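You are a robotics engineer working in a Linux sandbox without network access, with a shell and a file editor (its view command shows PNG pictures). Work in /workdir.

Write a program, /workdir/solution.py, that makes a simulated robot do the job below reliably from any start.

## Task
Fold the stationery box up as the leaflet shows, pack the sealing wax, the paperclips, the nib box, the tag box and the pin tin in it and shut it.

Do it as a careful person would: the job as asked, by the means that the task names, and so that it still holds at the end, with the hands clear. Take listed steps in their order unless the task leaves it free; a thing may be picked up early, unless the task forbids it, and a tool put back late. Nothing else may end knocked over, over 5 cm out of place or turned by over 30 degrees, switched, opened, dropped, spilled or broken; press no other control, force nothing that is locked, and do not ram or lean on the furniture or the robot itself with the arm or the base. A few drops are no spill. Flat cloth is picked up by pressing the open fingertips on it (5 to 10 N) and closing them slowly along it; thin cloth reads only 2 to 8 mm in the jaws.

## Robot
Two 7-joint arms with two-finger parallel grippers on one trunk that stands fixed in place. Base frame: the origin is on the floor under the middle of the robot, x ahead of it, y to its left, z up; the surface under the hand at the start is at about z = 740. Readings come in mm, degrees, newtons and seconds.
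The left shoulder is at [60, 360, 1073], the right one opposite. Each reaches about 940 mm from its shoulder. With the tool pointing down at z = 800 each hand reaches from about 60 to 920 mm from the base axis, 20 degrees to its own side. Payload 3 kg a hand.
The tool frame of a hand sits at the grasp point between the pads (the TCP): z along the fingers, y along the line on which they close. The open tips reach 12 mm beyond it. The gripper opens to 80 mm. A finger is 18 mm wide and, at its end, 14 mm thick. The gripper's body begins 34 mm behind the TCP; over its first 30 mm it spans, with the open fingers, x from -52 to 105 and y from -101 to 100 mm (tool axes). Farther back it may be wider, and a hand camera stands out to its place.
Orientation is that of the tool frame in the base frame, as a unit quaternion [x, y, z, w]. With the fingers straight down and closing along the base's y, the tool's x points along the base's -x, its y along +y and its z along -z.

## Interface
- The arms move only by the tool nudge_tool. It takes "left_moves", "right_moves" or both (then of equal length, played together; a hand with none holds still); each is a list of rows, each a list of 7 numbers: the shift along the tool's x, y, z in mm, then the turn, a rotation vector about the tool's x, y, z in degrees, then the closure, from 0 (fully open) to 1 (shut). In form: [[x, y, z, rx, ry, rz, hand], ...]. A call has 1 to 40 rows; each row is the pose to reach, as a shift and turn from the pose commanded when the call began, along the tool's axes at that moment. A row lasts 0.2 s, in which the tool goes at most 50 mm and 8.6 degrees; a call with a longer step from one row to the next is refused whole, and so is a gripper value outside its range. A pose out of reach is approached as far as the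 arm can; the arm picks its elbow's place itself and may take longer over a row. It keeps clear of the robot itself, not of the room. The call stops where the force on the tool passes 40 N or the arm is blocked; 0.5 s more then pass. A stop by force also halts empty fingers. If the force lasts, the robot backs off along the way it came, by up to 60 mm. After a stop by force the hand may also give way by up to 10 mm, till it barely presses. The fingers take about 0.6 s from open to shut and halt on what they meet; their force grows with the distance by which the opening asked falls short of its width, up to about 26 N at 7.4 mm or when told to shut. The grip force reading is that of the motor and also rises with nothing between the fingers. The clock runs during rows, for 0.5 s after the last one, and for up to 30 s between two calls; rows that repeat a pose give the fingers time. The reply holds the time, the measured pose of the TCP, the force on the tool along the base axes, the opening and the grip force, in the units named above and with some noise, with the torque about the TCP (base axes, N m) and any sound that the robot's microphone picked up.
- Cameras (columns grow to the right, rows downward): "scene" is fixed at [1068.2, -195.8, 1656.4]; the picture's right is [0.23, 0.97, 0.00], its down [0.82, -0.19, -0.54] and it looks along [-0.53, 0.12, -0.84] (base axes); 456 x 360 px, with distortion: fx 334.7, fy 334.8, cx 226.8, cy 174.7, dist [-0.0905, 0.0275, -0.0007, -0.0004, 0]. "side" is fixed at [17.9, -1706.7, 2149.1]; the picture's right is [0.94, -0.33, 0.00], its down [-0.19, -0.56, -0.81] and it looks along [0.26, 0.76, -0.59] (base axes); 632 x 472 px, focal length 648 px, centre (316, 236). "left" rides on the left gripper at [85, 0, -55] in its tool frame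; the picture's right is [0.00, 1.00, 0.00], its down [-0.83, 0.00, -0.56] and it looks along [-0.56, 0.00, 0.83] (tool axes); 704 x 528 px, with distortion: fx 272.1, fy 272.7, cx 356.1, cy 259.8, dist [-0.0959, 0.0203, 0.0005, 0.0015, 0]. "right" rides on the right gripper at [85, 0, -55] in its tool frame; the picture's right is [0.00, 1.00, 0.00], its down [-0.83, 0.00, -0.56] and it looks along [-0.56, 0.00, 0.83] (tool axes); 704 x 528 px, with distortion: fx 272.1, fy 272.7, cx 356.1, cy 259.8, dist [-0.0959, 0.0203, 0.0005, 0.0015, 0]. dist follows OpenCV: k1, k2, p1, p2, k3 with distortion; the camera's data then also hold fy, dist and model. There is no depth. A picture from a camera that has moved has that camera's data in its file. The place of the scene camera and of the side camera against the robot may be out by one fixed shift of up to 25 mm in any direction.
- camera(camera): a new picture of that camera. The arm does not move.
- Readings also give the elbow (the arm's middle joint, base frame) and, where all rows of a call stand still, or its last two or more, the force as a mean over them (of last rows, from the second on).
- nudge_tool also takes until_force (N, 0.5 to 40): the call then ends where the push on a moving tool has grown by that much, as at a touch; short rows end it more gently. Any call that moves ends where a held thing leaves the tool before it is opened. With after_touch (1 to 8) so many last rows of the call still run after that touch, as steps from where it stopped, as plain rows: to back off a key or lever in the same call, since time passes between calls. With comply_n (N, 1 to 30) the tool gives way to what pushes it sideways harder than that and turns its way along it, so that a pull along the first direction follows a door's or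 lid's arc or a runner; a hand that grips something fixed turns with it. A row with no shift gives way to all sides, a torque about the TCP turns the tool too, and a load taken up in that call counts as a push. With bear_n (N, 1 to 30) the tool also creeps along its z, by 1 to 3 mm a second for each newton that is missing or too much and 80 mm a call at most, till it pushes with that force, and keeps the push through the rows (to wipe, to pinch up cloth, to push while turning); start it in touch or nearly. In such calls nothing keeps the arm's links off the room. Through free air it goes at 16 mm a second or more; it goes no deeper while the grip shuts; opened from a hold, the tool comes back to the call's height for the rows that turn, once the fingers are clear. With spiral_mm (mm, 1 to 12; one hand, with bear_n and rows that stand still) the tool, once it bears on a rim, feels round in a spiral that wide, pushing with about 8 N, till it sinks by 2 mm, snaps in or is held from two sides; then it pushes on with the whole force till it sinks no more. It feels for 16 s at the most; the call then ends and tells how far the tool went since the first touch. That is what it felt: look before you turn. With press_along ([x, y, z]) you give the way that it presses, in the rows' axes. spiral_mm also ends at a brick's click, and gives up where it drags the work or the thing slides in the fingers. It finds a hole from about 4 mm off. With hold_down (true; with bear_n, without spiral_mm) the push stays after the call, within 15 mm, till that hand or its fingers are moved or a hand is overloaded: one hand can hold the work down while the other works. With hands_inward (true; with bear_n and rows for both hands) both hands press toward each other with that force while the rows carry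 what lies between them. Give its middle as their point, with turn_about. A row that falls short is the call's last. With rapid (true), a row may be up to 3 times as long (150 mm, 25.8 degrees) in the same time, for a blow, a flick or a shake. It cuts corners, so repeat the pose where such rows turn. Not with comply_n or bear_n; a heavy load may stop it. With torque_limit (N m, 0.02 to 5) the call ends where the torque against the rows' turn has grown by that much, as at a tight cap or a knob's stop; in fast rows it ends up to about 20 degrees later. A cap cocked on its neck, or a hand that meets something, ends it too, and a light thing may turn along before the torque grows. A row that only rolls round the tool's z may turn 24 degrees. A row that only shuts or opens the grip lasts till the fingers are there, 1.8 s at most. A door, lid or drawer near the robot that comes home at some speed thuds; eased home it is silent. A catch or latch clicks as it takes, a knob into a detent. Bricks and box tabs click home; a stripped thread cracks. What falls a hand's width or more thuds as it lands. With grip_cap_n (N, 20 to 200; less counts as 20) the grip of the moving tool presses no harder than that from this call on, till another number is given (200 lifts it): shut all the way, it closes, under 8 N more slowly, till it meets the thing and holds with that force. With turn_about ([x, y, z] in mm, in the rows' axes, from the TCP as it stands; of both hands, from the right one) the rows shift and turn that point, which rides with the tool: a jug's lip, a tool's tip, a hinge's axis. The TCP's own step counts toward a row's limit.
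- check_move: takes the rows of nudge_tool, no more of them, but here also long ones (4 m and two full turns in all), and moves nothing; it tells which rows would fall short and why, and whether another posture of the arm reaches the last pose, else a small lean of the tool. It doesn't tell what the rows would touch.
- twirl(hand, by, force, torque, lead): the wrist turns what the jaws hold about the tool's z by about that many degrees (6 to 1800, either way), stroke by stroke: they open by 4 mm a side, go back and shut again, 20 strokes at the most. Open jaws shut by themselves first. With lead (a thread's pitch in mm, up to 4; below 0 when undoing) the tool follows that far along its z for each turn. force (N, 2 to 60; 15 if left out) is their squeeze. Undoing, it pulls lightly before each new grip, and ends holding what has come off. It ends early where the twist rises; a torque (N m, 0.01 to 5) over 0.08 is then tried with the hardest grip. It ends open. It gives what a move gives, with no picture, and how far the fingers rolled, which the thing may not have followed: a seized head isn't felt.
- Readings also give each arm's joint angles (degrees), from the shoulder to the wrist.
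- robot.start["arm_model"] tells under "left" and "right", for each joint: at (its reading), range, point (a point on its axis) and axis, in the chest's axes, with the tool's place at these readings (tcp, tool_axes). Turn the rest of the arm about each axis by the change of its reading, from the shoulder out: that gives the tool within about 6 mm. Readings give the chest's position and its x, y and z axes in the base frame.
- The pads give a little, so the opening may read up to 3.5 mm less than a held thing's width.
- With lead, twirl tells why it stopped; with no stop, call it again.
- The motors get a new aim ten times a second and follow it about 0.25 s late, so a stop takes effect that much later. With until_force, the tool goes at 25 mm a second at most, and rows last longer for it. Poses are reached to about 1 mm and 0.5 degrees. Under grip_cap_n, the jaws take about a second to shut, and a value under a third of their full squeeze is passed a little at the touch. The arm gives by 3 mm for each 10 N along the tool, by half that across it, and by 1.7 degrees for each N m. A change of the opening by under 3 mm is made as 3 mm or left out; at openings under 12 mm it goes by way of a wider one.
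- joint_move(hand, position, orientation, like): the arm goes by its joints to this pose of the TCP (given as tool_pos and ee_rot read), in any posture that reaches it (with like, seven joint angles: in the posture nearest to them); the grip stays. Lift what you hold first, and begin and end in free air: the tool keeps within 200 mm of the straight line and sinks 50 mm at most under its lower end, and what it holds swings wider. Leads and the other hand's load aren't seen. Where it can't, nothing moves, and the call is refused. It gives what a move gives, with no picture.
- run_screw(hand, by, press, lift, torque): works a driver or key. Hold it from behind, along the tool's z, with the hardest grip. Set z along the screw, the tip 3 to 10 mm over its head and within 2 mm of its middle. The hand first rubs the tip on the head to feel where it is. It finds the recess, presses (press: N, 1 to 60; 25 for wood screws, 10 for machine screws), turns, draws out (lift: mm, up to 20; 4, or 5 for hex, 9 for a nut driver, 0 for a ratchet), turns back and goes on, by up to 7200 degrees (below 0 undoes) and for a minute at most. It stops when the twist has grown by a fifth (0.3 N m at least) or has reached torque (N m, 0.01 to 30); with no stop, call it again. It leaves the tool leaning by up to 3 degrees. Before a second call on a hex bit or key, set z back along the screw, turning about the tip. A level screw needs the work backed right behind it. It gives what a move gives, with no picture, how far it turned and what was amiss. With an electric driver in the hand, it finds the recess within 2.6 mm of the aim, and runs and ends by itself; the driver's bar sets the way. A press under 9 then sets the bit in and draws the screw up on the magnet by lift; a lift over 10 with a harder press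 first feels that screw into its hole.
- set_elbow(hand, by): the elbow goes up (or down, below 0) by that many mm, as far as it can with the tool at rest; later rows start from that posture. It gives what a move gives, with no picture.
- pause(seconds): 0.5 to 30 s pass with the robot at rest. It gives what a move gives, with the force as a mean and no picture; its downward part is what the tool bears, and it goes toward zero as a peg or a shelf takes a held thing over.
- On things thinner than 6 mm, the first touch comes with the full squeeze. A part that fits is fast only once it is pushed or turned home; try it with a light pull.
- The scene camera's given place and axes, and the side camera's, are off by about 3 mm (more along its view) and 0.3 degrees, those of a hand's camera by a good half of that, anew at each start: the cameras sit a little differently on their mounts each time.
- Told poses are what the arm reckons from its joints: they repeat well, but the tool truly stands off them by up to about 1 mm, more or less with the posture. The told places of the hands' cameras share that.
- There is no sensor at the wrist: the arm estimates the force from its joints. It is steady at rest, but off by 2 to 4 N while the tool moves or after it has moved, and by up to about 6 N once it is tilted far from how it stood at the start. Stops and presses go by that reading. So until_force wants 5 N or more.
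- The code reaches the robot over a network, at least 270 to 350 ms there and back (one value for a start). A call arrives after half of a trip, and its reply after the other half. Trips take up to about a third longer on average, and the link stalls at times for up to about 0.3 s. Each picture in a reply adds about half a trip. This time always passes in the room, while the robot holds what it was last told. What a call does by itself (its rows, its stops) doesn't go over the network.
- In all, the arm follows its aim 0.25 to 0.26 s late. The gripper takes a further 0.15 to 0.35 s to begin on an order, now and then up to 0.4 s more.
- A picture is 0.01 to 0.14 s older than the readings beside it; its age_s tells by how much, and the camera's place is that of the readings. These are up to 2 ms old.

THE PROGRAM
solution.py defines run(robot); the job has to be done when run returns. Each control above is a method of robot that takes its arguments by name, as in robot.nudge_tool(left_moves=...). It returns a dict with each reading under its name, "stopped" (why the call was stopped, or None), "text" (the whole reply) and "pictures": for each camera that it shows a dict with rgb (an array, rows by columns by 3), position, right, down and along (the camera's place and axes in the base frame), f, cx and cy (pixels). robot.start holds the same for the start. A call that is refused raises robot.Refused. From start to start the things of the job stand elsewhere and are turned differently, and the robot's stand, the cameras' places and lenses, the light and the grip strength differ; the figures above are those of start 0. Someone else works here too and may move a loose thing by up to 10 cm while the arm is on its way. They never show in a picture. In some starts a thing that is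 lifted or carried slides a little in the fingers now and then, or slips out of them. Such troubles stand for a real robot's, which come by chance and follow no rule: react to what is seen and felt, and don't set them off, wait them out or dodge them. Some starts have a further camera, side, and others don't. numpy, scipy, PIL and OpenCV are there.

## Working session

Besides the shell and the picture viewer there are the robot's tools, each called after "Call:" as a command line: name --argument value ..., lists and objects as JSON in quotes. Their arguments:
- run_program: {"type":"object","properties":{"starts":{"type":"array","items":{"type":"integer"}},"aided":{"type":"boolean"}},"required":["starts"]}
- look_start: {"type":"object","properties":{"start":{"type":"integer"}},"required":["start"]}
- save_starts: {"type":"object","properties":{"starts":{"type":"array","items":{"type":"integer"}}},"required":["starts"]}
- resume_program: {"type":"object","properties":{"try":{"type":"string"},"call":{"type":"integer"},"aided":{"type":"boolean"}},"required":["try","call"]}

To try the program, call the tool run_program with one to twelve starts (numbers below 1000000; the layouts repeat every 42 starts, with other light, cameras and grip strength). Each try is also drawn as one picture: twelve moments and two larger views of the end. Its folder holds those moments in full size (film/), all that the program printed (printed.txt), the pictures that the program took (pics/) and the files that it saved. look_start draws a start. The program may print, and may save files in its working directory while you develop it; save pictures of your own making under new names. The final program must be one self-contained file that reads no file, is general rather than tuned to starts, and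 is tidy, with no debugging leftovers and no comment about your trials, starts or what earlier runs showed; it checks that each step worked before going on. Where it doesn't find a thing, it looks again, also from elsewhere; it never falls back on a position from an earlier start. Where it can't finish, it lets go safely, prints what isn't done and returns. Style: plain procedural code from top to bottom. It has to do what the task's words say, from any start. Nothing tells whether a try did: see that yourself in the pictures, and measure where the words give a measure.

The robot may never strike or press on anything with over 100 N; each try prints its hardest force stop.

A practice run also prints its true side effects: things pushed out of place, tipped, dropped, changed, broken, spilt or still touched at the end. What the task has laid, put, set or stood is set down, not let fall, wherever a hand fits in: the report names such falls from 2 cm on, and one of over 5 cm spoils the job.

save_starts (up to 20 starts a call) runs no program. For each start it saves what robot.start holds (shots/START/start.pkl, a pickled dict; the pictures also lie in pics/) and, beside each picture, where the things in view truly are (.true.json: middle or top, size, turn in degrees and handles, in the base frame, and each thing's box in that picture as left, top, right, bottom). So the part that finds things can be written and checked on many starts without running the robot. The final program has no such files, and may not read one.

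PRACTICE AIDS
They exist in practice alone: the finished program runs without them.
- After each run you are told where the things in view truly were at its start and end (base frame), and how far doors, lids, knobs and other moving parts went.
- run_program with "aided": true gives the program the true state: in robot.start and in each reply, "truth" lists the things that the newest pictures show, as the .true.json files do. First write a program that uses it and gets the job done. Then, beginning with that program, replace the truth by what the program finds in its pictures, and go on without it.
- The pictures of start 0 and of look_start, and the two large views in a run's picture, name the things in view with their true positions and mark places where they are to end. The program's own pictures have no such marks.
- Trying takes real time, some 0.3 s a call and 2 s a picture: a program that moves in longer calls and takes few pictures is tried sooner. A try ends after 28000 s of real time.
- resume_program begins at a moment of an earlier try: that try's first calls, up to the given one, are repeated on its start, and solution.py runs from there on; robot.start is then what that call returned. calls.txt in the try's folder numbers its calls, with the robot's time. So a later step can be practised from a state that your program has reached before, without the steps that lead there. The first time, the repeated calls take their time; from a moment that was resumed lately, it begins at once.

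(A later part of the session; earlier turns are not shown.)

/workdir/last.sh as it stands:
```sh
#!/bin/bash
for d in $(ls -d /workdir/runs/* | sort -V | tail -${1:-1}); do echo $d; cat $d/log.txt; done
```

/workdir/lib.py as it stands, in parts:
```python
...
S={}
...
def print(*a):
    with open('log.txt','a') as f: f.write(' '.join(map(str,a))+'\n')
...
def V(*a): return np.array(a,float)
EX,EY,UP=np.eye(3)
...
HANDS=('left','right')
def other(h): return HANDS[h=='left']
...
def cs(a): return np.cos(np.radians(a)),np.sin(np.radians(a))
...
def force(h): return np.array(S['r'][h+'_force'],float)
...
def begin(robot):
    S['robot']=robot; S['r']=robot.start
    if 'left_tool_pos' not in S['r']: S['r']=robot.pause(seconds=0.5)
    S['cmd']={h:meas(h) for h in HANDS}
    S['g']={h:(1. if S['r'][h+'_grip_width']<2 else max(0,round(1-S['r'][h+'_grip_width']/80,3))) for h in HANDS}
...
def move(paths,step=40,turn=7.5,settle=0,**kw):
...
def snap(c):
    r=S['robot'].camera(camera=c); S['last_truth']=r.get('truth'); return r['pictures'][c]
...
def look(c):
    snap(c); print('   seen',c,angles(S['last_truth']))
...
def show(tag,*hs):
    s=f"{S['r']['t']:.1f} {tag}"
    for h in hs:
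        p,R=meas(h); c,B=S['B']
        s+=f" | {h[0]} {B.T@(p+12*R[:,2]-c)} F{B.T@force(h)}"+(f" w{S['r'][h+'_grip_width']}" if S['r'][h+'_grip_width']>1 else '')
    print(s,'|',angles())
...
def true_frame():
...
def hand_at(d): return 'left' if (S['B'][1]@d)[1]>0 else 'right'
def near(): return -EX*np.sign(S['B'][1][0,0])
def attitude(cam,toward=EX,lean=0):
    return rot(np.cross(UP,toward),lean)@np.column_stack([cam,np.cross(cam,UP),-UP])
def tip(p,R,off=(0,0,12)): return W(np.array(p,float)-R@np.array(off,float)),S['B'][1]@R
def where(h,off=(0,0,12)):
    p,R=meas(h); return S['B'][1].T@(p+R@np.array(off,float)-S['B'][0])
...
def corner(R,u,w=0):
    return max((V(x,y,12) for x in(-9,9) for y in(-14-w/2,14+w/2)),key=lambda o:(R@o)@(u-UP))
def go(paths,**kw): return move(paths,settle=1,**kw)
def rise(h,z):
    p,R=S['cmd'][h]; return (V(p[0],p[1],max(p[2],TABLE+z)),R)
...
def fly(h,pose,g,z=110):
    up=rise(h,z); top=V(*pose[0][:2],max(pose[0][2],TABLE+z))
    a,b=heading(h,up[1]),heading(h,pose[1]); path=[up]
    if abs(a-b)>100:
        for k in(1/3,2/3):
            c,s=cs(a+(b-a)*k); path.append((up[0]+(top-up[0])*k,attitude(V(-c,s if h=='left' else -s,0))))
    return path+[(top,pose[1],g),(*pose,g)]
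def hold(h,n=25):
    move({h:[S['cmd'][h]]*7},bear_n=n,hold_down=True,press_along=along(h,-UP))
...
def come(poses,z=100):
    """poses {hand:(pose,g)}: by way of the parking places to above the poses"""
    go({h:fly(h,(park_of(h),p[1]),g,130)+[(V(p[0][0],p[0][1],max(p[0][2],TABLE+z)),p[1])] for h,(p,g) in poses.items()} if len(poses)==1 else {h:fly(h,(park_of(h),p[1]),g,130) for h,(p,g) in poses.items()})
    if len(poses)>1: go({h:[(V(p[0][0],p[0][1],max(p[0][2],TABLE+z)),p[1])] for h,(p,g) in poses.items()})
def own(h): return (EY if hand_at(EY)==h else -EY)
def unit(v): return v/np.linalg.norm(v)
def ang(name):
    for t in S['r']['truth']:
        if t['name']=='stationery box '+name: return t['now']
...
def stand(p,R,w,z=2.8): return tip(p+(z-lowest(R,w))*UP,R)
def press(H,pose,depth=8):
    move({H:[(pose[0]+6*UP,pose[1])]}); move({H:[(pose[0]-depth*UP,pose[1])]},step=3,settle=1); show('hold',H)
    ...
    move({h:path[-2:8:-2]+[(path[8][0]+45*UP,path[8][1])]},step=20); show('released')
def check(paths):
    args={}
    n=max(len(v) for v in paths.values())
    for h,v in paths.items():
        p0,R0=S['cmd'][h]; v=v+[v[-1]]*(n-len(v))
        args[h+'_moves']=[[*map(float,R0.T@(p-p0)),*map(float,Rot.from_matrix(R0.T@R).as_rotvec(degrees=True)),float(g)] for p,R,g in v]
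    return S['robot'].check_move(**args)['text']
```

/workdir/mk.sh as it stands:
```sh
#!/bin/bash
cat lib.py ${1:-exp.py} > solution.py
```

Call:
run_program --starts '[0]' --aided true

```text
start 0: the program ran to its end; ended at 136 s after 59 calls; force stops 0; side effects: none; picture: runs/033_start0/film.png
truly, at the start (base frame, mm): stationery box middle [556.0, -35.0, 741.0], turned -8.0 degrees; sealing wax middle [571.0, -381.0, 749.0], turned -118.0 degrees; stationery box inside top [556.0, -33.0, 743.0], turned -8.0 degrees; paperclips middle [728.0, -227.0, 750.0], turned -100.0 degrees; nib box middle [554.0, 385.0, 749.0], turned 87.0 degrees; tag box middle [782.0, 302.0, 749.0], turned -51.0 degrees; pin tin middle [695.0, -416.0, 750.0], turned -120.0 degrees; stationery box lid middle [586.0, 169.0, 741.0], turned to 0.0 degrees (shut 90.0, open 0.0); stationery box back wall middle [571.0, 70.0, 741.0], turned to -0.0 degrees (shut 90.0, open 0.0); stationery box left lid wing middle [477.0, 188.0, 741.0], turned to 0.0 degrees (shut 90.0, open 0.0); stationery box left back ear middle [452.0, 87.0, 741.0], turned to 0.0 degrees (shut 90.0, open 0.0); stationery box inner wall middle [532.0, -193.0, 741.0], turned to 0.0 degrees (shut 90.0, open 0.0); stationery box lid flap middle [599.0, 264.0, 741.0], turned to 0.0 degrees (shut 90.0, open 0.0); stationery box wall top middle [536.0, -166.0, 741.0], turned to -0.0 degrees (shut 90.0, open 0.0); stationery box right lid wing middle [695.0, 156.0, 741.0], turned to 0.0 degrees (shut 90.0, open 0.0); stationery box right back ear middle [690.0, 52.0, 741.0], turned to 0.0 degrees (shut 90.0, open 0.0)
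truly, at the end (base frame, mm): stationery box middle [556.0, -9.0, 742.0], turned -6.0 degrees; sealing wax middle [571.0, -381.0, 749.0], turned -118.0 degrees; stationery box inside top [556.0, -7.0, 743.0], turned -6.0 degrees; paperclips middle [728.0, -227.0, 750.0], turned -100.0 degrees; nib box middle [554.0, 385.0, 749.0], turned 87.0 degrees; tag box middle [782.0, 302.0, 749.0], turned -51.0 degrees; pin tin middle [695.0, -416.0, 750.0], turned -120.0 degrees; stationery box right back ear middle [642.0, 63.0, 773.0], turned to 84.1 degrees (shut 90.0, open 0.0); stationery box inner wall middle [538.0, -168.0, 742.0], turned to -0.1 degrees (shut 90.0, open 0.0); stationery box wall top middle [541.0, -141.0, 742.0], turned to -0.0 degrees (shut 90.0, open 0.0); stationery box front wall middle [544.0, -114.0, 742.0], turned to 0.1 degrees (shut 90.0, open 0.0); stationery box right side middle [659.0, -20.0, 765.0], turned to 72.2 degrees (shut 90.0, open 0.0); stationery box right front ear middle [627.0, -114.0, 771.0], turned to 50.2 degrees (shut 90.0, open 0.0); stationery box right lid wing middle [689.0, 187.0, 742.0], turned to 0.1 degrees (shut 90.0, open 0.0); stationery box back wall middle [567.0, 97.0, 742.0], turned to -0.1 degrees (shut 90.0, open 0.0); stationery box lid middle [579.0, 196.0, 741.0], turned to 0.1 degrees (shut 90.0, open 0.0)
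truly, parts that move: stationery box lid turns from 90 (shut) to 0 (open) degrees: 0 at the start, 0 to 0.1 on the way, 0.1 at the end; stationery box back wall turns from 90 (shut) to 0 (open) degrees: -0 at the start, -0.1 to 1.2 on the way, -0.1 at the end; stationery box left lid wing turns from 90 (shut) to 0 (open) degrees: 0 at the start, 0 to 0.1 on the way, 0.1 at the end; stationery box left back ear turns from 90 (shut) to 0 (open) degrees: 0 at the start, 0 to 1.3 on the way, 1.3 at the end; stationery box inner wall turns from 90 (shut) to 0 (open) degrees: 0 at the start, -0.1 to 1.2 on the way, -0.1 at the end; stationery box lid flap turns from 90 (shut) to 0 (open) degrees: 0 at the start, 0 to 0 on the way, 0 at the end; stationery box wall top turns from 90 (shut) to 0 (open) degrees: -0 at the start, -0 to 1.2 on the way, -0 at the end; stationery box right lid wing turns from 90 (shut) to 0 (open) degrees: 0 at the start, 0 to 0.1 on the way, 0.1 at the end
```

```bash
cd /workdir; ./last.sh
```

```text
/workdir/runs/033_start0
9.5 hold | r [45.4 -45.0 6.4] F[-2.9 -1.7 16.3] w60.2 | @556,-35,-8
16.6 swing 45 | l [-136.0 46.1 33.3] F[-0.4 0.1 -1.2] | @559,-35,-9
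17.9 released | @559,-35,-9
29.3 swing 160 | l [-67.6 46.8 17.1] F[1.0 1.2 1.0] | @562,-35,-10
31.8 released | @562,-35,-10
42.3 hold | l [-24.3 72.0 2.8] F[-5.4 2.9 19.7] w80.0 | @561,-35,-10
49.4 swing 45 | r [139.4 -48.8 34.6] F[9.3 -4.4 -1.1] | @560,-36,-11 rs=40
50.7 released | @560,-36,-11 rs=15
62.1 swing 160 | r [71.1 -46.7 24.6] F[8.6 -1.7 11.9] | @560,-36,-11 rbe=-37 rfe=-36 rs=149
64.7 released | @560,-36,-11 rbe=-16 rfe=-15 rs=81
   seen scene @560,-36,-11 rbe=-16 rfe=-15 rs=81
75.3 hold | l [0.4 155.0 4.9] F[-6.1 0.1 15.6] w72.6 | @560,-36,-11 rbe=-16
83.8 ear -1.0 -1.0 | r [-70.1 -51.7 31.6] F[2.2 0.4 0.1] | @560,-36,-11 rbe=-16
87.1 released | @560,-36,-11 rbe=-16
   seen right @560,-36,-11 rbe=-16
96.1 ear 1.0 -1.0 | r [73.9 -57.8 32.3] F[5.0 -12.9 2.3] | @566,-9,-8,tilt1 bw=1 fw=-1 iw=1 rbe=-16 rfe=94 rs=94 wt=1
99.4 released | @563,-11,-9 fw=-1 iw=1 lbe=1 rbe=-16 rfe=50 wt=1
   seen right @563,-11,-9 fw=-1 iw=1 lbe=1 rbe=-16 rfe=50 wt=1
109.5 hold | r [0.7 -154.0 4.5] F[-1.4 -0.4 13.7] w72.3 | @563,-11,-9 fw=-1 rbe=-16 rfe=50 rs=81
117.6 ear -1.0 1.0 | l [-70.2 52.8 32.1] F[0.3 -0.5 0.8] | @563,-11,-9 fw=-1 lbe=1 rfe=50
120.1 released | @563,-11,-9 fw=-1 lbe=1 rfe=50
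   seen left @563,-11,-9 fw=-1 lbe=1 rfe=50
129.2 ear 1.0 1.0 | l [69.5 52.2 31.4] F[-1.0 1.0 0.8] | @556,-8,-6 lfe=1 rbe=159 rfe=50 rs=74
131.7 released | @556,-8,-6 lfe=1 rbe=84 rfe=50 rs=72
   seen left @556,-8,-6 lfe=1 rbe=84 rfe=50 rs=72
   seen left @556,-9,-6 rbe=84 rfe=50 rs=72
   seen right @556,-9,-6 rbe=84 rfe=50 rs=72
   seen scene @556,-9,-6 rbe=84 rfe=50 rs=72
```

```bash
cd /workdir; cat > exp.py <<'E'
def main(robot):
    begin(robot); true_frame()
    h,H='left','right'; u=-EY; L=40.3; hinge=V(0,282.7,0)
    ph=stand(V(0,170,0),attitude(-EY,-EY,10),72)
    come({H:(ph,0.1),h:(tip(V(0,340,30),attitude(EY)),1)}); press(H,ph,10)
    for name,R,g in(('x0',attitude(EY),1),('x0open',attitude(EY),0.3),('x15side',attitude(EY,EX,15),1),('x10in',attitude(EY,-EY,10),1),('back0',attitude(-EX),1),('corner45',attitude(unit(EY-EX)),1)):
      for z in(-1.5,0.5):
        off=corner(R,u,80*(1-g))
        snap(h); true_frame(); o=[]
        P=lambda r,up:(*tip(hinge-u*r+(z+up)*UP,R,off),g)
        go({h:[P(L+8,12)]}); move({h:[P(L+3,0)]},step=3,settle=2); f0=S['B'][1].T@force(h); o.append(f'z{where(h,off)[2]:.1f} fz{f0[2]:.0f} push')
        for d in(0,2,4,6):
            move({h:[P(L-d,0)]},step=1,settle=1); f=S['B'][1].T@force(h)-f0; o.append(f'{f[1]:.0f}')
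        o.append(f'y{where(h,off)[1]-323:.1f} lift')
        for up in(3,6,10):
            move({h:[P(L-6-up*up/80,up)]},step=2,settle=1); f=S['B'][1].T@force(h)-f0; o.append(f'{ang("lid flap")}({f[1]:.0f})')
        S['r']=robot.pause(seconds=3); f=S['B'][1].T@force(h)-f0; o.append(f'wait {ang("lid flap")}({f[1]:.0f})')
        print(name,z,*o)
        go({h:[P(L+8,12)]})
E
./mk.sh
```

```text
(no output)
```

Call:
run_program --starts '[0]' --aided true

```text
start 0: the program ran to its end; ended at 267 s after 148 calls; force stops 0; side effects: vr box lid is still touched; picture: runs/034_start0/film.png
truly, at the start (base frame, mm): stationery box middle [556.0, -35.0, 741.0], turned -8.0 degrees; sealing wax middle [571.0, -381.0, 749.0], turned -118.0 degrees; stationery box inside top [556.0, -33.0, 743.0], turned -8.0 degrees; paperclips middle [728.0, -227.0, 750.0], turned -100.0 degrees; nib box middle [554.0, 385.0, 749.0], turned 87.0 degrees; tag box middle [782.0, 302.0, 749.0], turned -51.0 degrees; pin tin middle [695.0, -416.0, 750.0], turned -120.0 degrees; stationery box lid middle [586.0, 169.0, 741.0], turned to 0.0 degrees (shut 90.0, open 0.0); stationery box back wall middle [571.0, 70.0, 741.0], turned to -0.0 degrees (shut 90.0, open 0.0); stationery box left lid wing middle [477.0, 188.0, 741.0], turned to 0.0 degrees (shut 90.0, open 0.0); stationery box left back ear middle [452.0, 87.0, 741.0], turned to 0.0 degrees (shut 90.0, open 0.0); stationery box inner wall middle [532.0, -193.0, 741.0], turned to 0.0 degrees (shut 90.0, open 0.0); stationery box lid flap middle [599.0, 264.0, 741.0], turned to 0.0 degrees (shut 90.0, open 0.0); stationery box wall top middle [536.0, -166.0, 741.0], turned to -0.0 degrees (shut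 90.0, open 0.0); stationery box right lid wing middle [695.0, 156.0, 741.0], turned to 0.0 degrees (shut 90.0, open 0.0); stationery box right back ear middle [690.0, 52.0, 741.0], turned to 0.0 degrees (shut 90.0, open 0.0)
truly, at the end (base frame, mm): stationery box middle [556.0, -35.0, 742.0], turned -9.0 degrees; sealing wax middle [571.0, -381.0, 749.0], turned -118.0 degrees; stationery box inside top [556.0, -33.0, 743.0], turned -9.0 degrees; paperclips middle [728.0, -227.0, 750.0], turned -100.0 degrees; nib box middle [554.0, 385.0, 749.0], turned 87.0 degrees; tag box middle [782.0, 302.0, 749.0], turned -51.0 degrees; pin tin middle [695.0, -416.0, 750.0], turned -120.0 degrees; stationery box lid middle [587.0, 169.0, 741.0], turned to 0.0 degrees (shut 90.0, open 0.0); stationery box lid flap middle [601.0, 264.0, 742.0], turned to 0.0 degrees (shut 90.0, open 0.0); stationery box back wall middle [572.0, 70.0, 741.0], turned to -0.0 degrees (shut 90.0, open 0.0); stationery box left lid wing middle [478.0, 188.0, 742.0], turned to 0.1 degrees (shut 90.0, open 0.0); stationery box right lid wing middle [697.0, 155.0, 742.0], turned to 0.1 degrees (shut 90.0, open 0.0); stationery box left back ear middle [453.0, 87.0, 742.0], turned to 0.0 degrees (shut 90.0, open 0.0); stationery box right back ear middle [691.0, 51.0, 742.0], turned to -0.0 degrees (shut 90.0, open 0.0); stationery box left side middle [437.0, -17.0, 742.0], turned to 0.0 degrees (shut 90.0, open 0.0); stationery box right side middle [675.0, -53.0, 742.0], turned to -0.0 degrees (shut 90.0, open 0.0)
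truly, parts that move: stationery box lid turns from 90 (shut) to 0 (open) degrees: 0 at the start, 0 to 0.1 on the way, 0 at the end; stationery box back wall turns from 90 (shut) to 0 (open) degrees: -0 at the start, -0 to -0 on the way, -0 at the end; stationery box left lid wing turns from 90 (shut) to 0 (open) degrees: 0 at the start, 0 to 0.1 on the way, 0.1 at the end; stationery box left back ear turns from 90 (shut) to 0 (open) degrees: 0 at the start, 0 to 0 on the way, 0 at the end; stationery box inner wall turns from 90 (shut) to 0 (open) degrees: 0 at the start, 0 to 0 on the way, 0 at the end; stationery box lid flap turns from 90 (shut) to 0 (open) degrees: 0 at the start, 0 to 13.2 on the way, 0 at the end; stationery box wall top turns from 90 (shut) to 0 (open) degrees: -0 at the start, -0 to -0 on the way, -0 at the end; stationery box right lid wing turns from 90 (shut) to 0 (open) degrees: 0 at the start, 0 to 0.1 on the way, 0.1 at the end
```

```bash
cd /workdir; ./last.sh
```

```text
/workdir/runs/034_start0
11.0 hold | r [0.4 170.9 4.8] F[-3.9 -5.5 18.3] w72.3 | @556,-34,-8
x0 -1.5 z-0.3 fz4 push 2 3 7 11 y-0.8 lift 2.7(11) 5.0(11) 0.9(-1) wait 0.9(-1)
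x0 0.5 z0.9 fz2 push 0 2 6 9 y-0.5 lift 4.7(10) 0.9(-0) 0.9(0) wait 0.9(0)
x0open -1.5 z-0.0 fz4 push 2 3 7 10 y-0.5 lift 2.9(9) 5.2(10) 0.8(-1) wait 0.8(-1)
x0open 0.5 z1.4 fz3 push 1 4 8 11 y-0.7 lift 3.8(12) 0.8(0) 0.8(-1) wait 0.8(-1)
x15side -1.5 z-0.1 fz4 push 2 4 6 10 y-0.7 lift 2.3(9) 5.9(8) 11.7(8) wait 11.7(8)
x15side 0.5 z0.5 fz0 push -0 1 4 8 y-1.1 lift 2.7(7) 7.1(5) 12.5(7) wait 12.5(7)
x10in -1.5 z-0.0 fz4 push 1 3 7 11 y-0.4 lift 1.3(10) 6.2(9) 10.4(9) wait 10.4(8)
x10in 0.5 z1.4 fz2 push -0 4 7 11 y-0.6 lift 2.9(11) 7.3(10) 12.0(9) wait 12.0(9)
back0 -1.5 z0.0 fz4 push 3 4 6 10 y-1.3 lift 1.0(10) 5.1(9) 10.7(8) wait 10.7(8)
back0 0.5 z0.5 fz1 push -0 0 5 9 y-1.4 lift 2.9(9) 7.1(7) 12.5(8) wait 12.5(8)
corner45 -1.5 z-0.1 fz5 push 3 3 6 9 y-1.7 lift 1.0(7) 5.2(7) 10.5(7) wait 10.6(7)
corner45 0.5 z0.6 fz2 push 0 -1 4 6 y-1.7 lift 3.9(6) 8.1(5) 13.2(6) wait 13.2(6)
```

```bash
cd /workdir
python3 - <<'E'
s=open('lib.py').read()
a=s.index("def press("); b=s.index("def check(")
s=s[:a]+'''def felt(h): return S['B'][1].T@force(h)
def press(H,pose,n=24):
    go({H:[(pose[0]+5*UP,pose[1])]}); f0=force(H)[2]; d=n/3.
    for _ in range(3):
        move({H:[(pose[0]-d*UP,pose[1])]},step=3,settle=1); miss=n-force(H)[2]+f0
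        if abs(miss)<3: break
        d+=np.clip(miss/2.4,-4,4)
    show(f'hold {d:.0f}',H)
def arc(hinge,u,R,radii,angles_):
    off=corner(R,u)
    return [tip(hinge+r*(-u*cs(a)[0]+UP*cs(a)[1])-0.5*UP,R,off) for r,a in zip(radii,angles_)]
def to_edge(h,hinge,u,L,R):
    p=arc(hinge,u,R,[L+6],[0])[0]
    move({h:[(p[0]+8*UP,R if 0 else p[1])]},step=20); go({h:[p]},step=4)
def lift(h,hinge,u,L,R,last=42):
    to_edge(h,hinge,u,L,R); f0=felt(h); r=L-5; a0=0; o=[]
    for a in(0,0,14,28,last):
        move({h:arc(hinge,u,R,[r]*4,np.linspace(a0,a,4))},step=3,settle=1); a0=a
        n=(felt(h)-f0)@(-u*cs(a)[0]+UP*cs(a)[1]); o.append(f'{a}:{n:.0f}@{L-r:.0f}')
        if a and n<3: break
        r-=np.clip((10-n)/1.6,-2,3)
    show('lift '+' '.join(o),h)
    move({h:arc(hinge,u,R,[L+12],[a0])},step=10); show('released')
def swing(h,hinge,u,L,R,last,dwell=1):
    to_edge(h,hinge,u,L,R)
    A=np.array([0,*np.linspace(0,last,int(last/6)+1)])
    move({h:arc(hinge,u,R,np.interp(A,[60,110],[L-6,L-8]),A)},step=7,settle=dwell); show(f'swing {last}',h)
    back=[a for a in(130,110,90) if a<last]
    move({h:arc(hinge,u,R,[L-8]*len(back)+[L+12],back+[35])},step=15); show('released')
def fold_side(out,a1=158):
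    u=-out; h=hand_at(out); H=other(h); o=own(h)
    R=attitude(near(),o,15); hinge=96.5*out+60*o
    ph,g=(stand(45*u-45*o,attitude(-o,-o,20),60),0.25) if out@near()>0 else (stand(25*u-72*o,attitude(u),80),0)
    come({H:(ph,g),h:(tip(hinge-56*u+12*UP,R,corner(R,u)),1)})
    press(H,ph)
    snap(h); true_frame()
    lift(h,hinge,u,48.5,R); true_frame()
    swing(h,hinge,u,48.5,R,a1,dwell=4)
def fold_ear(h,out,end,a1,lean=10):
    R=attitude(near(),end,10); path=[]
    c,s=cs(lean); up=out*s+UP*c; inn=-out*c+UP*s
    hinge=96.5*out+78.1*end+1.4*UP
    pts=[V(x,y,0) for x in(-9,9) for y in(-14,14)]
    for a in np.linspace(-40,a1,20):
        c,s=cs(a)
        d=inn*s+end*c; n=-inn*c+end*s
        gap=1.4+max(-(R@p)@n for p in pts)
        path.append(tip(hinge+14*up+np.interp(a,[40,100],[42,34])*d+gap*n,R))
    move({h:fly(h,path[0],1,70)})
    move({h:path},step=10,settle=2); show(f'ear {out[0]} {end[1]}',h)
    move({h:path[-2:8:-2]+[(path[8][0]+55*UP,path[8][1])]},step=20); show('released')
'''+s[b:]
open('lib.py','w').write(s)
E
cat > exp.py <<'E'
def main(robot):
    begin(robot); true_frame()
    fold_side(near()); fold_side(-near()); look('scene')
    for end in(-EY,EY):
        h=hand_at(end); H=other(h)
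        ph=stand(-end*155,attitude(-end,-end,15),72)
        come({H:(ph,0.1),h:(tip(110*end+100*UP,attitude(near())),1)}); press(H,ph,16)
        for out in(near(),-near()):
            snap(h); true_frame(); fold_ear(h,out,end,140); look(h)
    go({h:[rise(h,130)] for h in HANDS})
    look('left'); look('right'); look('scene')
E
./mk.sh
```

```text
(no output)
```

Call:
run_program --starts '[0]' --aided true

```text
start 0: the program ran to its end; ended at 159 s after 71 calls; force stops 0; side effects: none; picture: runs/035_start0/film.png
truly, at the start (base frame, mm): stationery box middle [556.0, -35.0, 741.0], turned -8.0 degrees; sealing wax middle [571.0, -381.0, 749.0], turned -118.0 degrees; stationery box inside top [556.0, -33.0, 743.0], turned -8.0 degrees; paperclips middle [728.0, -227.0, 750.0], turned -100.0 degrees; nib box middle [554.0, 385.0, 749.0], turned 87.0 degrees; tag box middle [782.0, 302.0, 749.0], turned -51.0 degrees; pin tin middle [695.0, -416.0, 750.0], turned -120.0 degrees; stationery box lid middle [586.0, 169.0, 741.0], turned to 0.0 degrees (shut 90.0, open 0.0); stationery box back wall middle [571.0, 70.0, 741.0], turned to -0.0 degrees (shut 90.0, open 0.0); stationery box left lid wing middle [477.0, 188.0, 741.0], turned to 0.0 degrees (shut 90.0, open 0.0); stationery box left back ear middle [452.0, 87.0, 741.0], turned to 0.0 degrees (shut 90.0, open 0.0); stationery box inner wall middle [532.0, -193.0, 741.0], turned to 0.0 degrees (shut 90.0, open 0.0); stationery box lid flap middle [599.0, 264.0, 741.0], turned to 0.0 degrees (shut 90.0, open 0.0); stationery box wall top middle [536.0, -166.0, 741.0], turned to -0.0 degrees (shut 90.0, open 0.0); stationery box right lid wing middle [695.0, 156.0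, 741.0], turned to 0.0 degrees (shut 90.0, open 0.0); stationery box right back ear middle [690.0, 52.0, 741.0], turned to 0.0 degrees (shut 90.0, open 0.0)
truly, at the end (base frame, mm): stationery box middle [565.0, -23.0, 742.0], turned -15.0 degrees; sealing wax middle [571.0, -381.0, 749.0], turned -118.0 degrees; stationery box inside top [566.0, -21.0, 743.0], turned -15.0 degrees; paperclips middle [728.0, -227.0, 750.0], turned -100.0 degrees; nib box middle [554.0, 385.0, 749.0], turned 87.0 degrees; tag box middle [782.0, 302.0, 749.0], turned -51.0 degrees; pin tin middle [695.0, -416.0, 750.0], turned -120.0 degrees; stationery box right back ear middle [663.0, 40.0, 771.0], turned to 73.0 degrees (shut 90.0, open 0.0); stationery box inner wall middle [524.0, -177.0, 741.0], turned to 0.1 degrees (shut 90.0, open 0.0); stationery box wall top middle [531.0, -151.0, 742.0], turned to -0.1 degrees (shut 90.0, open 0.0); stationery box front wall middle [538.0, -125.0, 742.0], turned to 0.0 degrees (shut 90.0, open 0.0); stationery box right front ear middle [616.0, -126.0, 772.0], turned to 74.1 degrees (shut 90.0, open 0.0); stationery box left front ear middle [463.0, -96.0, 770.0], turned to 50.0 degrees (shut 90.0, open 0.0); stationery box right lid wing middle [727.0, 151.0, 742.0], turned to 0.3 degrees (shut 90.0, open 0.0); stationery box back wall middle [593.0, 79.0, 742.0], turned to -0.0 degrees (shut 90.0, open 0.0); stationery box right side middle [665.0, -50.0, 765.0], turned to 74.9 degrees (shut 90.0, open 0.0)
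truly, parts that move: stationery box lid turns from 90 (shut) to 0 (open) degrees: 0 at the start, 0 to 0 on the way, 0 at the end; stationery box back wall turns from 90 (shut) to 0 (open) degrees: -0 at the start, -0 to 0.7 on the way, -0 at the end; stationery box left lid wing turns from 90 (shut) to 0 (open) degrees: 0 at the start, 0 to 0.1 on the way, 0.1 at the end; stationery box left back ear turns from 90 (shut) to 0 (open) degrees: 0 at the start, -41 to 141.3 on the way, 74.2 at the end; stationery box inner wall turns from 90 (shut) to 0 (open) degrees: 0 at the start, 0 to 0.7 on the way, 0.1 at the end; stationery box lid flap turns from 90 (shut) to 0 (open) degrees: 0 at the start, 0 to 0 on the way, 0 at the end; stationery box wall top turns from 90 (shut) to 0 (open) degrees: -0 at the start, -0.1 to 0.8 on the way, -0.1 at the end; stationery box right lid wing turns from 90 (shut) to 0 (open) degrees: 0 at the start, 0 to 0.3 on the way, 0.3 at the end
```

```bash
cd /workdir; ./last.sh
```

```text
/workdir/runs/035_start0
11.0 hold 11 | r [45.7 -45.1 6.3] F[-3.1 -3.4 22.5] w60.2 | @556,-35,-8
26.0 lift 0:7@5 0:6@7 14:4@9 28:6@12 42:8@15 | l [-134.7 48.4 23.9] F[-12.1 5.0 -0.3] | @565,-37,-11 ls=25
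27.6 released | @565,-37,-11 ls=7
38.0 swing 158 | l [-70.2 46.2 22.9] F[-10.5 0.7 12.5] | @566,-37,-11 lbe=-41 lfe=-41 ls=150
40.5 released | @566,-37,-11 lbe=-18 lfe=-18 ls=79
52.7 hold 11 | l [-24.1 72.3 2.7] F[-6.6 4.0 23.2] w80.0 | @564,-37,-12 lbe=-17 ls=79
69.3 lift 0:8@5 0:11@6 14:8@6 28:9@7 42:7@8 | r [140.0 -49.0 31.7] F[11.8 -0.3 -0.8] | @562,-38,-13 lbe=-17 ls=79 rs=36
70.8 released | @562,-38,-13 lbe=-17 ls=79 rs=13
81.2 swing 158 | r [72.8 -46.9 25.4] F[10.2 1.4 11.4] | @562,-38,-13 lbe=-17 ls=79 rbe=-29 rfe=-29 rs=148
84.5 released | @563,-38,-13 lbe=-17 ls=79 rbe=-12 rfe=-12 rs=78
   seen scene @563,-38,-13 lbe=-17 ls=79 rbe=-12 rfe=-12 rs=78
97.3 hold 8 | l [0.9 155.6 4.8] F[-5.0 -0.5 18.2] w72.3 | @563,-38,-13 lbe=-17 rbe=-12
105.4 ear -1.0 -1.0 | r [-64.9 -68.6 22.1] F[-2.2 -18.7 5.2] | @567,-19,-15,tilt1 bw=1 fw=-1 iw=1 lbe=-17 lfe=94 ls=94 rbe=-12 wt=1
108.1 released | @567,-22,-15 fw=-0 iw=1 lbe=-17 lfe=50 rbe=-12 wt=1
   seen right @567,-22,-15 fw=-0 iw=1 lbe=-17 lfe=50 rbe=-12 wt=1
117.3 ear 1.0 -1.0 | r [64.9 -63.7 21.5] F[2.2 -0.8 -0.5] | @566,-22,-15 iw=1 lbe=-17 rbe=-12 rfe=141 rs=82 wt=1
119.9 released | @566,-22,-15 iw=1 lbe=-17 rbe=-12 rfe=74 wt=1
   seen right @566,-22,-15 iw=1 lbe=-17 rbe=-12 rfe=74 wt=1
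131.4 hold 7 | r [0.8 -155.1 5.4] F[-3.0 -2.7 17.1] w72.0 | @565,-23,-15 lbe=-17 lfe=50 rbe=-12 rfe=74
139.6 ear -1.0 1.0 | l [-65.3 63.5 21.7] F[1.7 1.1 0.7] | @566,-23,-15 lbe=141 lfe=50 ls=83 rfe=74
142.1 released | @566,-23,-15 lbe=74 lfe=50 ls=76 rfe=74
   seen left @566,-23,-15 lbe=74 lfe=50 ls=76 rfe=74
151.5 ear 1.0 1.0 | l [65.0 63.0 22.0] F[-0.4 1.4 1.0] | @566,-23,-15 lbe=74 lfe=50 rbe=139 rfe=74 rs=81
154.0 released | @566,-23,-15 lfe=50 rbe=73 rfe=74 rs=75
   seen left @566,-23,-15 lfe=50 rbe=73 rfe=74 rs=75
   seen left @565,-23,-15 lfe=50 rbe=73 rfe=74 rs=75
   seen right @565,-23,-15 lfe=50 rbe=73 rfe=74 rs=75
   seen scene @565,-23,-15 lfe=50 rbe=73 rfe=74 rs=75
```

```bash
cd /workdir
python3 - <<'E'
s=open('lib.py').read()
s=s.replace("def lift(h,hinge,u,L,R,last=42)","def lift(h,hinge,u,L,R,last=38)")
s=s.replace("for a in(0,0,14,28,last):","for a in(0,18,last):").replace("r=L-5; a0=0","r=L-5.5; a0=0").replace("r-=np.clip((10-n)/1.6,-2,3)","r-=np.clip((9-n)/1.6,-1,2.5)")
s=s.replace("ph,g=(stand(45*u-45*o,attitude(-o,-o,20),60),0.25) if out@near()>0 else (stand(25*u-72*o,attitude(u),80),0)","ph,g=stand(25*u-68*o,attitude(near()),80),0")
a=s.index("def fold_ear("); b=s.index("def check(")
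s=s[:a]+'''def fold_ear(h,out,end,a1,lean=8):
    R=attitude(near(),unit(6*out+20*end),21); path=[]
    c,s=cs(lean); up=out*s+UP*c; inn=-out*c+UP*s
    hinge=96.5*out+78.1*end+1.4*UP
    for a in np.linspace(-40,a1,20):
        c,s=cs(a)
        d=inn*s+end*c; n=-inn*c+end*s
        off=corner(R,-end+(out if a<90 else -out)*0.5+UP) if a<0 else corner(R,-end+(out if a<90 else -out)*0.5+UP)
        off=corner(R,-end+(-out if a<90 else out)+UP)
        r=np.interp(a,[0,90],[50,44]) if a<90 else np.interp(a,[90,140],[26,30])
        path.append(tip(hinge+16*up+r*d+1.4*n,R,off))
    move({h:fly(h,path[0],1,70)})
    move({h:path},step=10,settle=2); show(f'ear {out[0]} {end[1]}',h)
    move({h:path[-2:8:-2]+[(path[8][0]+55*UP,path[8][1])]},step=20); show('released')
'''+s[b:]
s=s.replace("        off=corner(R,-end+(out if a<90 else -out)*0.5+UP) if a<0 else corner(R,-end+(out if a<90 else -out)*0.5+UP)\n","")
open('lib.py','w').write(s)
E
./mk.sh
```

```text
(no output)
```

```bash
cd /workdir; sed -i 's/\[0,90\],\[50,44\]/[0,90],[48,44]/' lib.py; ./mk.sh
```

```text
(no output)
```

Call:
run_program --starts '[0]' --aided true

```text
start 0: the program ran to its end; ended at 30 s after 15 calls; force stops 0; side effects: vr box is still touched; vr box front is still touched; vr box left side is still touched; picture: runs/036_start0/film.png
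truly, at the start (base frame, mm): stationery box middle [556.0, -35.0, 741.0], turned -8.0 degrees; sealing wax middle [571.0, -381.0, 749.0], turned -118.0 degrees; stationery box inside top [556.0, -33.0, 743.0], turned -8.0 degrees; paperclips middle [728.0, -227.0, 750.0], turned -100.0 degrees; nib box middle [554.0, 385.0, 749.0], turned 87.0 degrees; tag box middle [782.0, 302.0, 749.0], turned -51.0 degrees; pin tin middle [695.0, -416.0, 750.0], turned -120.0 degrees; stationery box lid middle [586.0, 169.0, 741.0], turned to 0.0 degrees (shut 90.0, open 0.0); stationery box back wall middle [571.0, 70.0, 741.0], turned to -0.0 degrees (shut 90.0, open 0.0); stationery box left lid wing middle [477.0, 188.0, 741.0], turned to 0.0 degrees (shut 90.0, open 0.0); stationery box left back ear middle [452.0, 87.0, 741.0], turned to 0.0 degrees (shut 90.0, open 0.0); stationery box inner wall middle [532.0, -193.0, 741.0], turned to 0.0 degrees (shut 90.0, open 0.0); stationery box lid flap middle [599.0, 264.0, 741.0], turned to 0.0 degrees (shut 90.0, open 0.0); stationery box wall top middle [536.0, -166.0, 741.0], turned to -0.0 degrees (shut 90.0, open 0.0); stationery box right lid wing middle [695.0, 156.0, 741.0], turned to 0.0 degrees (shut 90.0, open 0.0); stationery box right back ear middle [690.0, 52.0, 741.0], turned to 0.0 degrees (shut 90.0, open 0.0)
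truly, at the end (base frame, mm): stationery box middle [563.0, -34.0, 741.0], turned -10.0 degrees; sealing wax middle [571.0, -381.0, 749.0], turned -118.0 degrees; stationery box inside top [563.0, -32.0, 743.0], turned -10.0 degrees; paperclips middle [728.0, -227.0, 750.0], turned -100.0 degrees; nib box middle [554.0, 385.0, 749.0], turned 87.0 degrees; tag box middle [782.0, 302.0, 749.0], turned -51.0 degrees; pin tin middle [695.0, -416.0, 750.0], turned -120.0 degrees; stationery box front wall middle [545.0, -138.0, 741.0], turned to -0.0 degrees (shut 90.0, open 0.0); stationery box left side middle [461.0, -16.0, 765.0], turned to 75.4 degrees (shut 90.0, open 0.0); stationery box left back ear middle [479.0, 87.0, 765.0], turned to 0.0 degrees (shut 90.0, open 0.0); stationery box wall top middle [540.0, -165.0, 741.0], turned to 0.1 degrees (shut 90.0, open 0.0); stationery box inner wall middle [535.0, -192.0, 742.0], turned to -0.0 degrees (shut 90.0, open 0.0); stationery box right front ear middle [663.0, -160.0, 742.0], turned to 0.0 degrees (shut 90.0, open 0.0); stationery box right side middle [681.0, -54.0, 742.0], turned to 0.0 degrees (shut 90.0, open 0.0); stationery box left front ear middle [443.0, -122.0, 765.0], turned to 0.0 degrees (shut 90.0, open 0.0); stationery box back wall middle [580.0, 70.0, 741.0], turned to 0.0 degrees (shut 90.0, open 0.0)
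truly, parts that move: stationery box lid turns from 90 (shut) to 0 (open) degrees: 0 at the start, 0 to 0 on the way, 0 at the end; stationery box back wall turns from 90 (shut) to 0 (open) degrees: -0 at the start, -0 to -0 on the way, 0 at the end; stationery box left lid wing turns from 90 (shut) to 0 (open) degrees: 0 at the start, 0 to 0 on the way, 0 at the end; stationery box left back ear turns from 90 (shut) to 0 (open) degrees: 0 at the start, 0 to 0 on the way, 0 at the end; stationery box inner wall turns from 90 (shut) to 0 (open) degrees: 0 at the start, 0 to 0 on the way, -0 at the end; stationery box lid flap turns from 90 (shut) to 0 (open) degrees: 0 at the start, 0 to 0 on the way, 0 at the end; stationery box wall top turns from 90 (shut) to 0 (open) degrees: -0 at the start, -0 to 0.1 on the way, 0.1 at the end; stationery box right lid wing turns from 90 (shut) to 0 (open) degrees: 0 at the start, 0 to 0 on the way, 0 at the end
```

```bash
cd /workdir; ./last.sh
```

```text
/workdir/runs/036_start0
9.6 hold 10 | r [25.0 -67.9 3.4] F[-5.6 -6.3 23.2] w80.0 | @556,-35,-8
21.1 lift 0:4@6 18:4@8 38:6@10 | l [-139.9 48.0 24.4] F[-10.5 5.3 -0.3] | @562,-34,-10 ls=26
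22.6 released | @562,-34,-10 ls=7
   ! 29.6 ['left hand out of reach, approached as far as the arm can: row 16 (row 16: the arm would meet the other arm; short by 3.0 mm and 0.0 degrees)']
     left elbow [237.0, 257.0, 1328.0] q [24.3, 24.5, 15.0, 136.7, 28.9, 14.5, 0.1]
     right elbow [295.9, -265.0, 1278.0] q [20.2, 36.6, 5.4, 119.5, -8.7, 23.7, 41.3]
29.6 ABORT | l [-118.2 46.7 43.4] F[-4.9 1.2 2.2] | r [25.3 -67.8 3.2] F[5.3 -0.5 17.5] w80.0 | @563,-34,-10 ls=75
```

```bash
cd /workdir; cat > exp.py <<'E'
def main(robot):
    begin(robot); true_frame()
    h='right'
    for name,R in(('vert',attitude(-EY)),('y4',attitude(-EY,-EY,4)),('y10',attitude(-EY,-EY,10)),('y20',attitude(-EY,-EY,20)),('y-15',attitude(-EY,EY,15)),('x15',attitude(-EY,-EX,15))):
        g=0 if name!='x15' else 1
        P=lambda x,z:(*stand(V(x,-240,0),R,80*(1-g),z),g)
        go({h:fly(h,P(-20,8)[:2],g,40)}); f0=felt(h)
        move({h:[P(-20,-6)]},step=3,settle=1); o=[felt(h)-f0]
        for x in(-10,0,-20,-30):
            move({h:[P(x,-6)]},step=2,settle=1); o.append(felt(h)-f0)
        print(name,*o)
        go({h:[P(-30,10)]})
E
./mk.sh
```

```text
(no output)
```

Call:
run_program --starts '[0]' --aided true

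```text
start 0: the program ran to its end; ended at 8 s after 3 calls; force stops 1, the hardest at 50 N; side effects: none; picture: runs/037_start0/film.png
truly, at the start (base frame, mm): stationery box middle [556.0, -35.0, 741.0], turned -8.0 degrees; sealing wax middle [571.0, -381.0, 749.0], turned -118.0 degrees; stationery box inside top [556.0, -33.0, 743.0], turned -8.0 degrees; paperclips middle [728.0, -227.0, 750.0], turned -100.0 degrees; nib box middle [554.0, 385.0, 749.0], turned 87.0 degrees; tag box middle [782.0, 302.0, 749.0], turned -51.0 degrees; pin tin middle [695.0, -416.0, 750.0], turned -120.0 degrees; stationery box lid middle [586.0, 169.0, 741.0], turned to 0.0 degrees (shut 90.0, open 0.0); stationery box back wall middle [571.0, 70.0, 741.0], turned to -0.0 degrees (shut 90.0, open 0.0); stationery box left lid wing middle [477.0, 188.0, 741.0], turned to 0.0 degrees (shut 90.0, open 0.0); stationery box left back ear middle [452.0, 87.0, 741.0], turned to 0.0 degrees (shut 90.0, open 0.0); stationery box inner wall middle [532.0, -193.0, 741.0], turned to 0.0 degrees (shut 90.0, open 0.0); stationery box lid flap middle [599.0, 264.0, 741.0], turned to 0.0 degrees (shut 90.0, open 0.0); stationery box wall top middle [536.0, -166.0, 741.0], turned to -0.0 degrees (shut 90.0, open 0.0); stationery box right lid wing middle [695.0, 156.0, 741.0], turned to 0.0 degrees (shut 90.0, open 0.0); stationery box right back ear middle [690.0, 52.0, 741.0], turned to 0.0 degrees (shut 90.0, open 0.0)
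truly, at the end (base frame, mm): stationery box middle [556.0, -35.0, 741.0], turned -8.0 degrees; sealing wax middle [571.0, -381.0, 749.0], turned -118.0 degrees; stationery box inside top [556.0, -33.0, 743.0], turned -8.0 degrees; paperclips middle [728.0, -227.0, 750.0], turned -100.0 degrees; nib box middle [554.0, 385.0, 749.0], turned 87.0 degrees; tag box middle [782.0, 302.0, 749.0], turned -51.0 degrees; pin tin middle [695.0, -416.0, 750.0], turned -120.0 degrees; stationery box inner wall middle [532.0, -193.0, 741.0], turned to 0.0 degrees (shut 90.0, open 0.0); stationery box wall top middle [536.0, -166.0, 741.0], turned to -0.0 degrees (shut 90.0, open 0.0); stationery box front wall middle [540.0, -139.0, 741.0], turned to -0.0 degrees (shut 90.0, open 0.0); stationery box left front ear middle [421.0, -124.0, 741.0], turned to -0.0 degrees (shut 90.0, open 0.0); stationery box right front ear middle [659.0, -158.0, 741.0], turned to -0.0 degrees (shut 90.0, open 0.0); stationery box left side middle [436.0, -17.0, 741.0], turned to 0.0 degrees (shut 90.0, open 0.0); stationery box right side middle [675.0, -52.0, 741.0], turned to 0.0 degrees (shut 90.0, open 0.0); stationery box lid middle [586.0, 169.0, 741.0], turned to 0.0 degrees (shut 90.0, open 0.0); stationery box back wall middle [571.0, 70.0, 741.0], turned to -0.0 degrees (shut 90.0, open 0.0)
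truly, parts that move: stationery box lid turns from 90 (shut) to 0 (open) degrees: 0 at the start, 0 to 0 on the way, 0 at the end; stationery box back wall turns from 90 (shut) to 0 (open) degrees: -0 at the start, -0 to -0 on the way, -0 at the end; stationery box left lid wing turns from 90 (shut) to 0 (open) degrees: 0 at the start, 0 to 0 on the way, 0 at the end; stationery box left back ear turns from 90 (shut) to 0 (open) degrees: 0 at the start, 0 to 0 on the way, 0 at the end; stationery box inner wall turns from 90 (shut) to 0 (open) degrees: 0 at the start, 0 to 0 on the way, 0 at the end; stationery box lid flap turns from 90 (shut) to 0 (open) degrees: 0 at the start, 0 to 0 on the way, 0 at the end; stationery box wall top turns from 90 (shut) to 0 (open) degrees: -0 at the start, -0 to -0 on the way, -0 at the end; stationery box right lid wing turns from 90 (shut) to 0 (open) degrees: 0 at the start, 0 to 0 on the way, 0 at the end
```

```bash
cd /workdir; ./last.sh
```

```text
/workdir/runs/037_start0
   ! 7.5 ['stopped in row 5 (right hand): the force on the tool passed its limit at 50 N (the readings are from after the stop)']
     left elbow [137.1, 325.0, 1387.9] q [19.8, 0.4, 4.8, 125.7, 0.1, 53.9, 24.6]
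     right elbow [272.1, -335.0, 1320.0] q [5.1, 26.2, 4.4, 142.8, -10.2, 11.3, -62.9]
7.5 ABORT | l [-36.5 170.5 269.7] F[-1.2 0.1 0.5] w80.0 | r [-16.1 -239.8 0.5] F[2.1 -0.3 -0.8] w80.0 | @556,-35,-8
```

```bash
cd /workdir
python3 - <<'E'
s=open('lib.py').read()
a=s.index("def lift("); b=s.index("def swing(")
s=s[:a]+'''def lift(h,hinge,u,L,R,last=34,pre=8):
    to_edge(h,hinge,u,L,R)
    move({h:arc(hinge+pre*u,u,R,[L],[0])},step=3,settle=1); show('push',h)
    move({h:arc(hinge+pre*u,u,R,[L]*8,np.linspace(0,last,8))},step=5,settle=1); show('lift',h)
    move({h:arc(hinge,u,R,[L+12],[last])},step=10); show('released')
'''+s[b:]
s=s.replace("ph,g=stand(25*u-68*o,attitude(near()),80),0","ph,g=(stand(45*u-45*o,attitude(-o,-o,20),80),0) if out@near()>0 else (stand(25*u-70*o,attitude(u),80),0)")
open('lib.py','w').write(s)
E
cat > exp.py <<'E'
def main(robot):
    begin(robot); true_frame()
    fold_side(near()); fold_side(-near()); look('scene')
    for end in(-EY,EY):
        h=hand_at(end); H=other(h)
        ph=stand(-end*155,attitude(-end,-end,15),72)
        come({H:(ph,0.1),h:(tip(110*end+100*UP,attitude(near())),1)}); press(H,ph,16)
        for out in(near(),-near()):
            snap(h); true_frame(); fold_ear(h,out,end,140); look(h)
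    go({h:[rise(h,130)] for h in HANDS})
    look('left'); look('right'); look('scene')
E
./mk.sh
```

```text
(no output)
```

Call:
run_program --starts '[0]' --aided true

```text
start 0: the program ran to its end; ended at 143 s after 64 calls; force stops 0; side effects: none; picture: runs/038_start0/film.png
truly, at the start (base frame, mm): stationery box middle [556.0, -35.0, 741.0], turned -8.0 degrees; sealing wax middle [571.0, -381.0, 749.0], turned -118.0 degrees; stationery box inside top [556.0, -33.0, 743.0], turned -8.0 degrees; paperclips middle [728.0, -227.0, 750.0], turned -100.0 degrees; nib box middle [554.0, 385.0, 749.0], turned 87.0 degrees; tag box middle [782.0, 302.0, 749.0], turned -51.0 degrees; pin tin middle [695.0, -416.0, 750.0], turned -120.0 degrees; stationery box lid middle [586.0, 169.0, 741.0], turned to 0.0 degrees (shut 90.0, open 0.0); stationery box back wall middle [571.0, 70.0, 741.0], turned to -0.0 degrees (shut 90.0, open 0.0); stationery box left lid wing middle [477.0, 188.0, 741.0], turned to 0.0 degrees (shut 90.0, open 0.0); stationery box left back ear middle [452.0, 87.0, 741.0], turned to 0.0 degrees (shut 90.0, open 0.0); stationery box inner wall middle [532.0, -193.0, 741.0], turned to 0.0 degrees (shut 90.0, open 0.0); stationery box lid flap middle [599.0, 264.0, 741.0], turned to 0.0 degrees (shut 90.0, open 0.0); stationery box wall top middle [536.0, -166.0, 741.0], turned to -0.0 degrees (shut 90.0, open 0.0); stationery box right lid wing middle [695.0, 156.0, 741.0], turned to 0.0 degrees (shut 90.0, open 0.0); stationery box right back ear middle [690.0, 52.0, 741.0], turned to 0.0 degrees (shut 90.0, open 0.0)
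truly, at the end (base frame, mm): stationery box middle [558.0, -36.0, 742.0], turned -10.0 degrees; sealing wax middle [571.0, -381.0, 749.0], turned -118.0 degrees; stationery box inside top [559.0, -35.0, 743.0], turned -10.0 degrees; paperclips middle [728.0, -227.0, 750.0], turned -100.0 degrees; nib box middle [554.0, 385.0, 749.0], turned 87.0 degrees; tag box middle [782.0, 302.0, 749.0], turned -51.0 degrees; pin tin middle [695.0, -416.0, 750.0], turned -120.0 degrees; stationery box right back ear middle [651.0, 35.0, 771.0], turned to 70.8 degrees (shut 90.0, open 0.0); stationery box inner wall middle [529.0, -194.0, 742.0], turned to 0.1 degrees (shut 90.0, open 0.0); stationery box wall top middle [534.0, -167.0, 742.0], turned to -0.1 degrees (shut 90.0, open 0.0); stationery box front wall middle [539.0, -140.0, 742.0], turned to 0.0 degrees (shut 90.0, open 0.0); stationery box left front ear middle [469.0, -108.0, 771.0], turned to 73.6 degrees (shut 90.0, open 0.0); stationery box right front ear middle [617.0, -136.0, 772.0], turned to 72.1 degrees (shut 90.0, open 0.0); stationery box right lid wing middle [705.0, 150.0, 742.0], turned to 0.0 degrees (shut 90.0, open 0.0); stationery box back wall middle [578.0, 68.0, 742.0], turned to -0.0 degrees (shut 90.0, open 0.0); stationery box lid middle [596.0, 167.0, 741.0], turned to 0.0 degrees (shut 90.0, open 0.0)
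truly, parts that move: stationery box lid turns from 90 (shut) to 0 (open) degrees: 0 at the start, 0 to 0.1 on the way, 0 at the end; stationery box back wall turns from 90 (shut) to 0 (open) degrees: -0 at the start, -0.1 to -0 on the way, -0 at the end; stationery box left lid wing turns from 90 (shut) to 0 (open) degrees: 0 at the start, 0 to 0 on the way, 0 at the end; stationery box left back ear turns from 90 (shut) to 0 (open) degrees: 0 at the start, -41.7 to 136.5 on the way, 71.5 at the end; stationery box inner wall turns from 90 (shut) to 0 (open) degrees: 0 at the start, 0 to 0.1 on the way, 0.1 at the end; stationery box lid flap turns from 90 (shut) to 0 (open) degrees: 0 at the start, 0 to 0 on the way, 0 at the end; stationery box wall top turns from 90 (shut) to 0 (open) degrees: -0 at the start, -0.1 to -0 on the way, -0.1 at the end; stationery box right lid wing turns from 90 (shut) to 0 (open) degrees: 0 at the start, 0 to 0 on the way, 0 at the end
```

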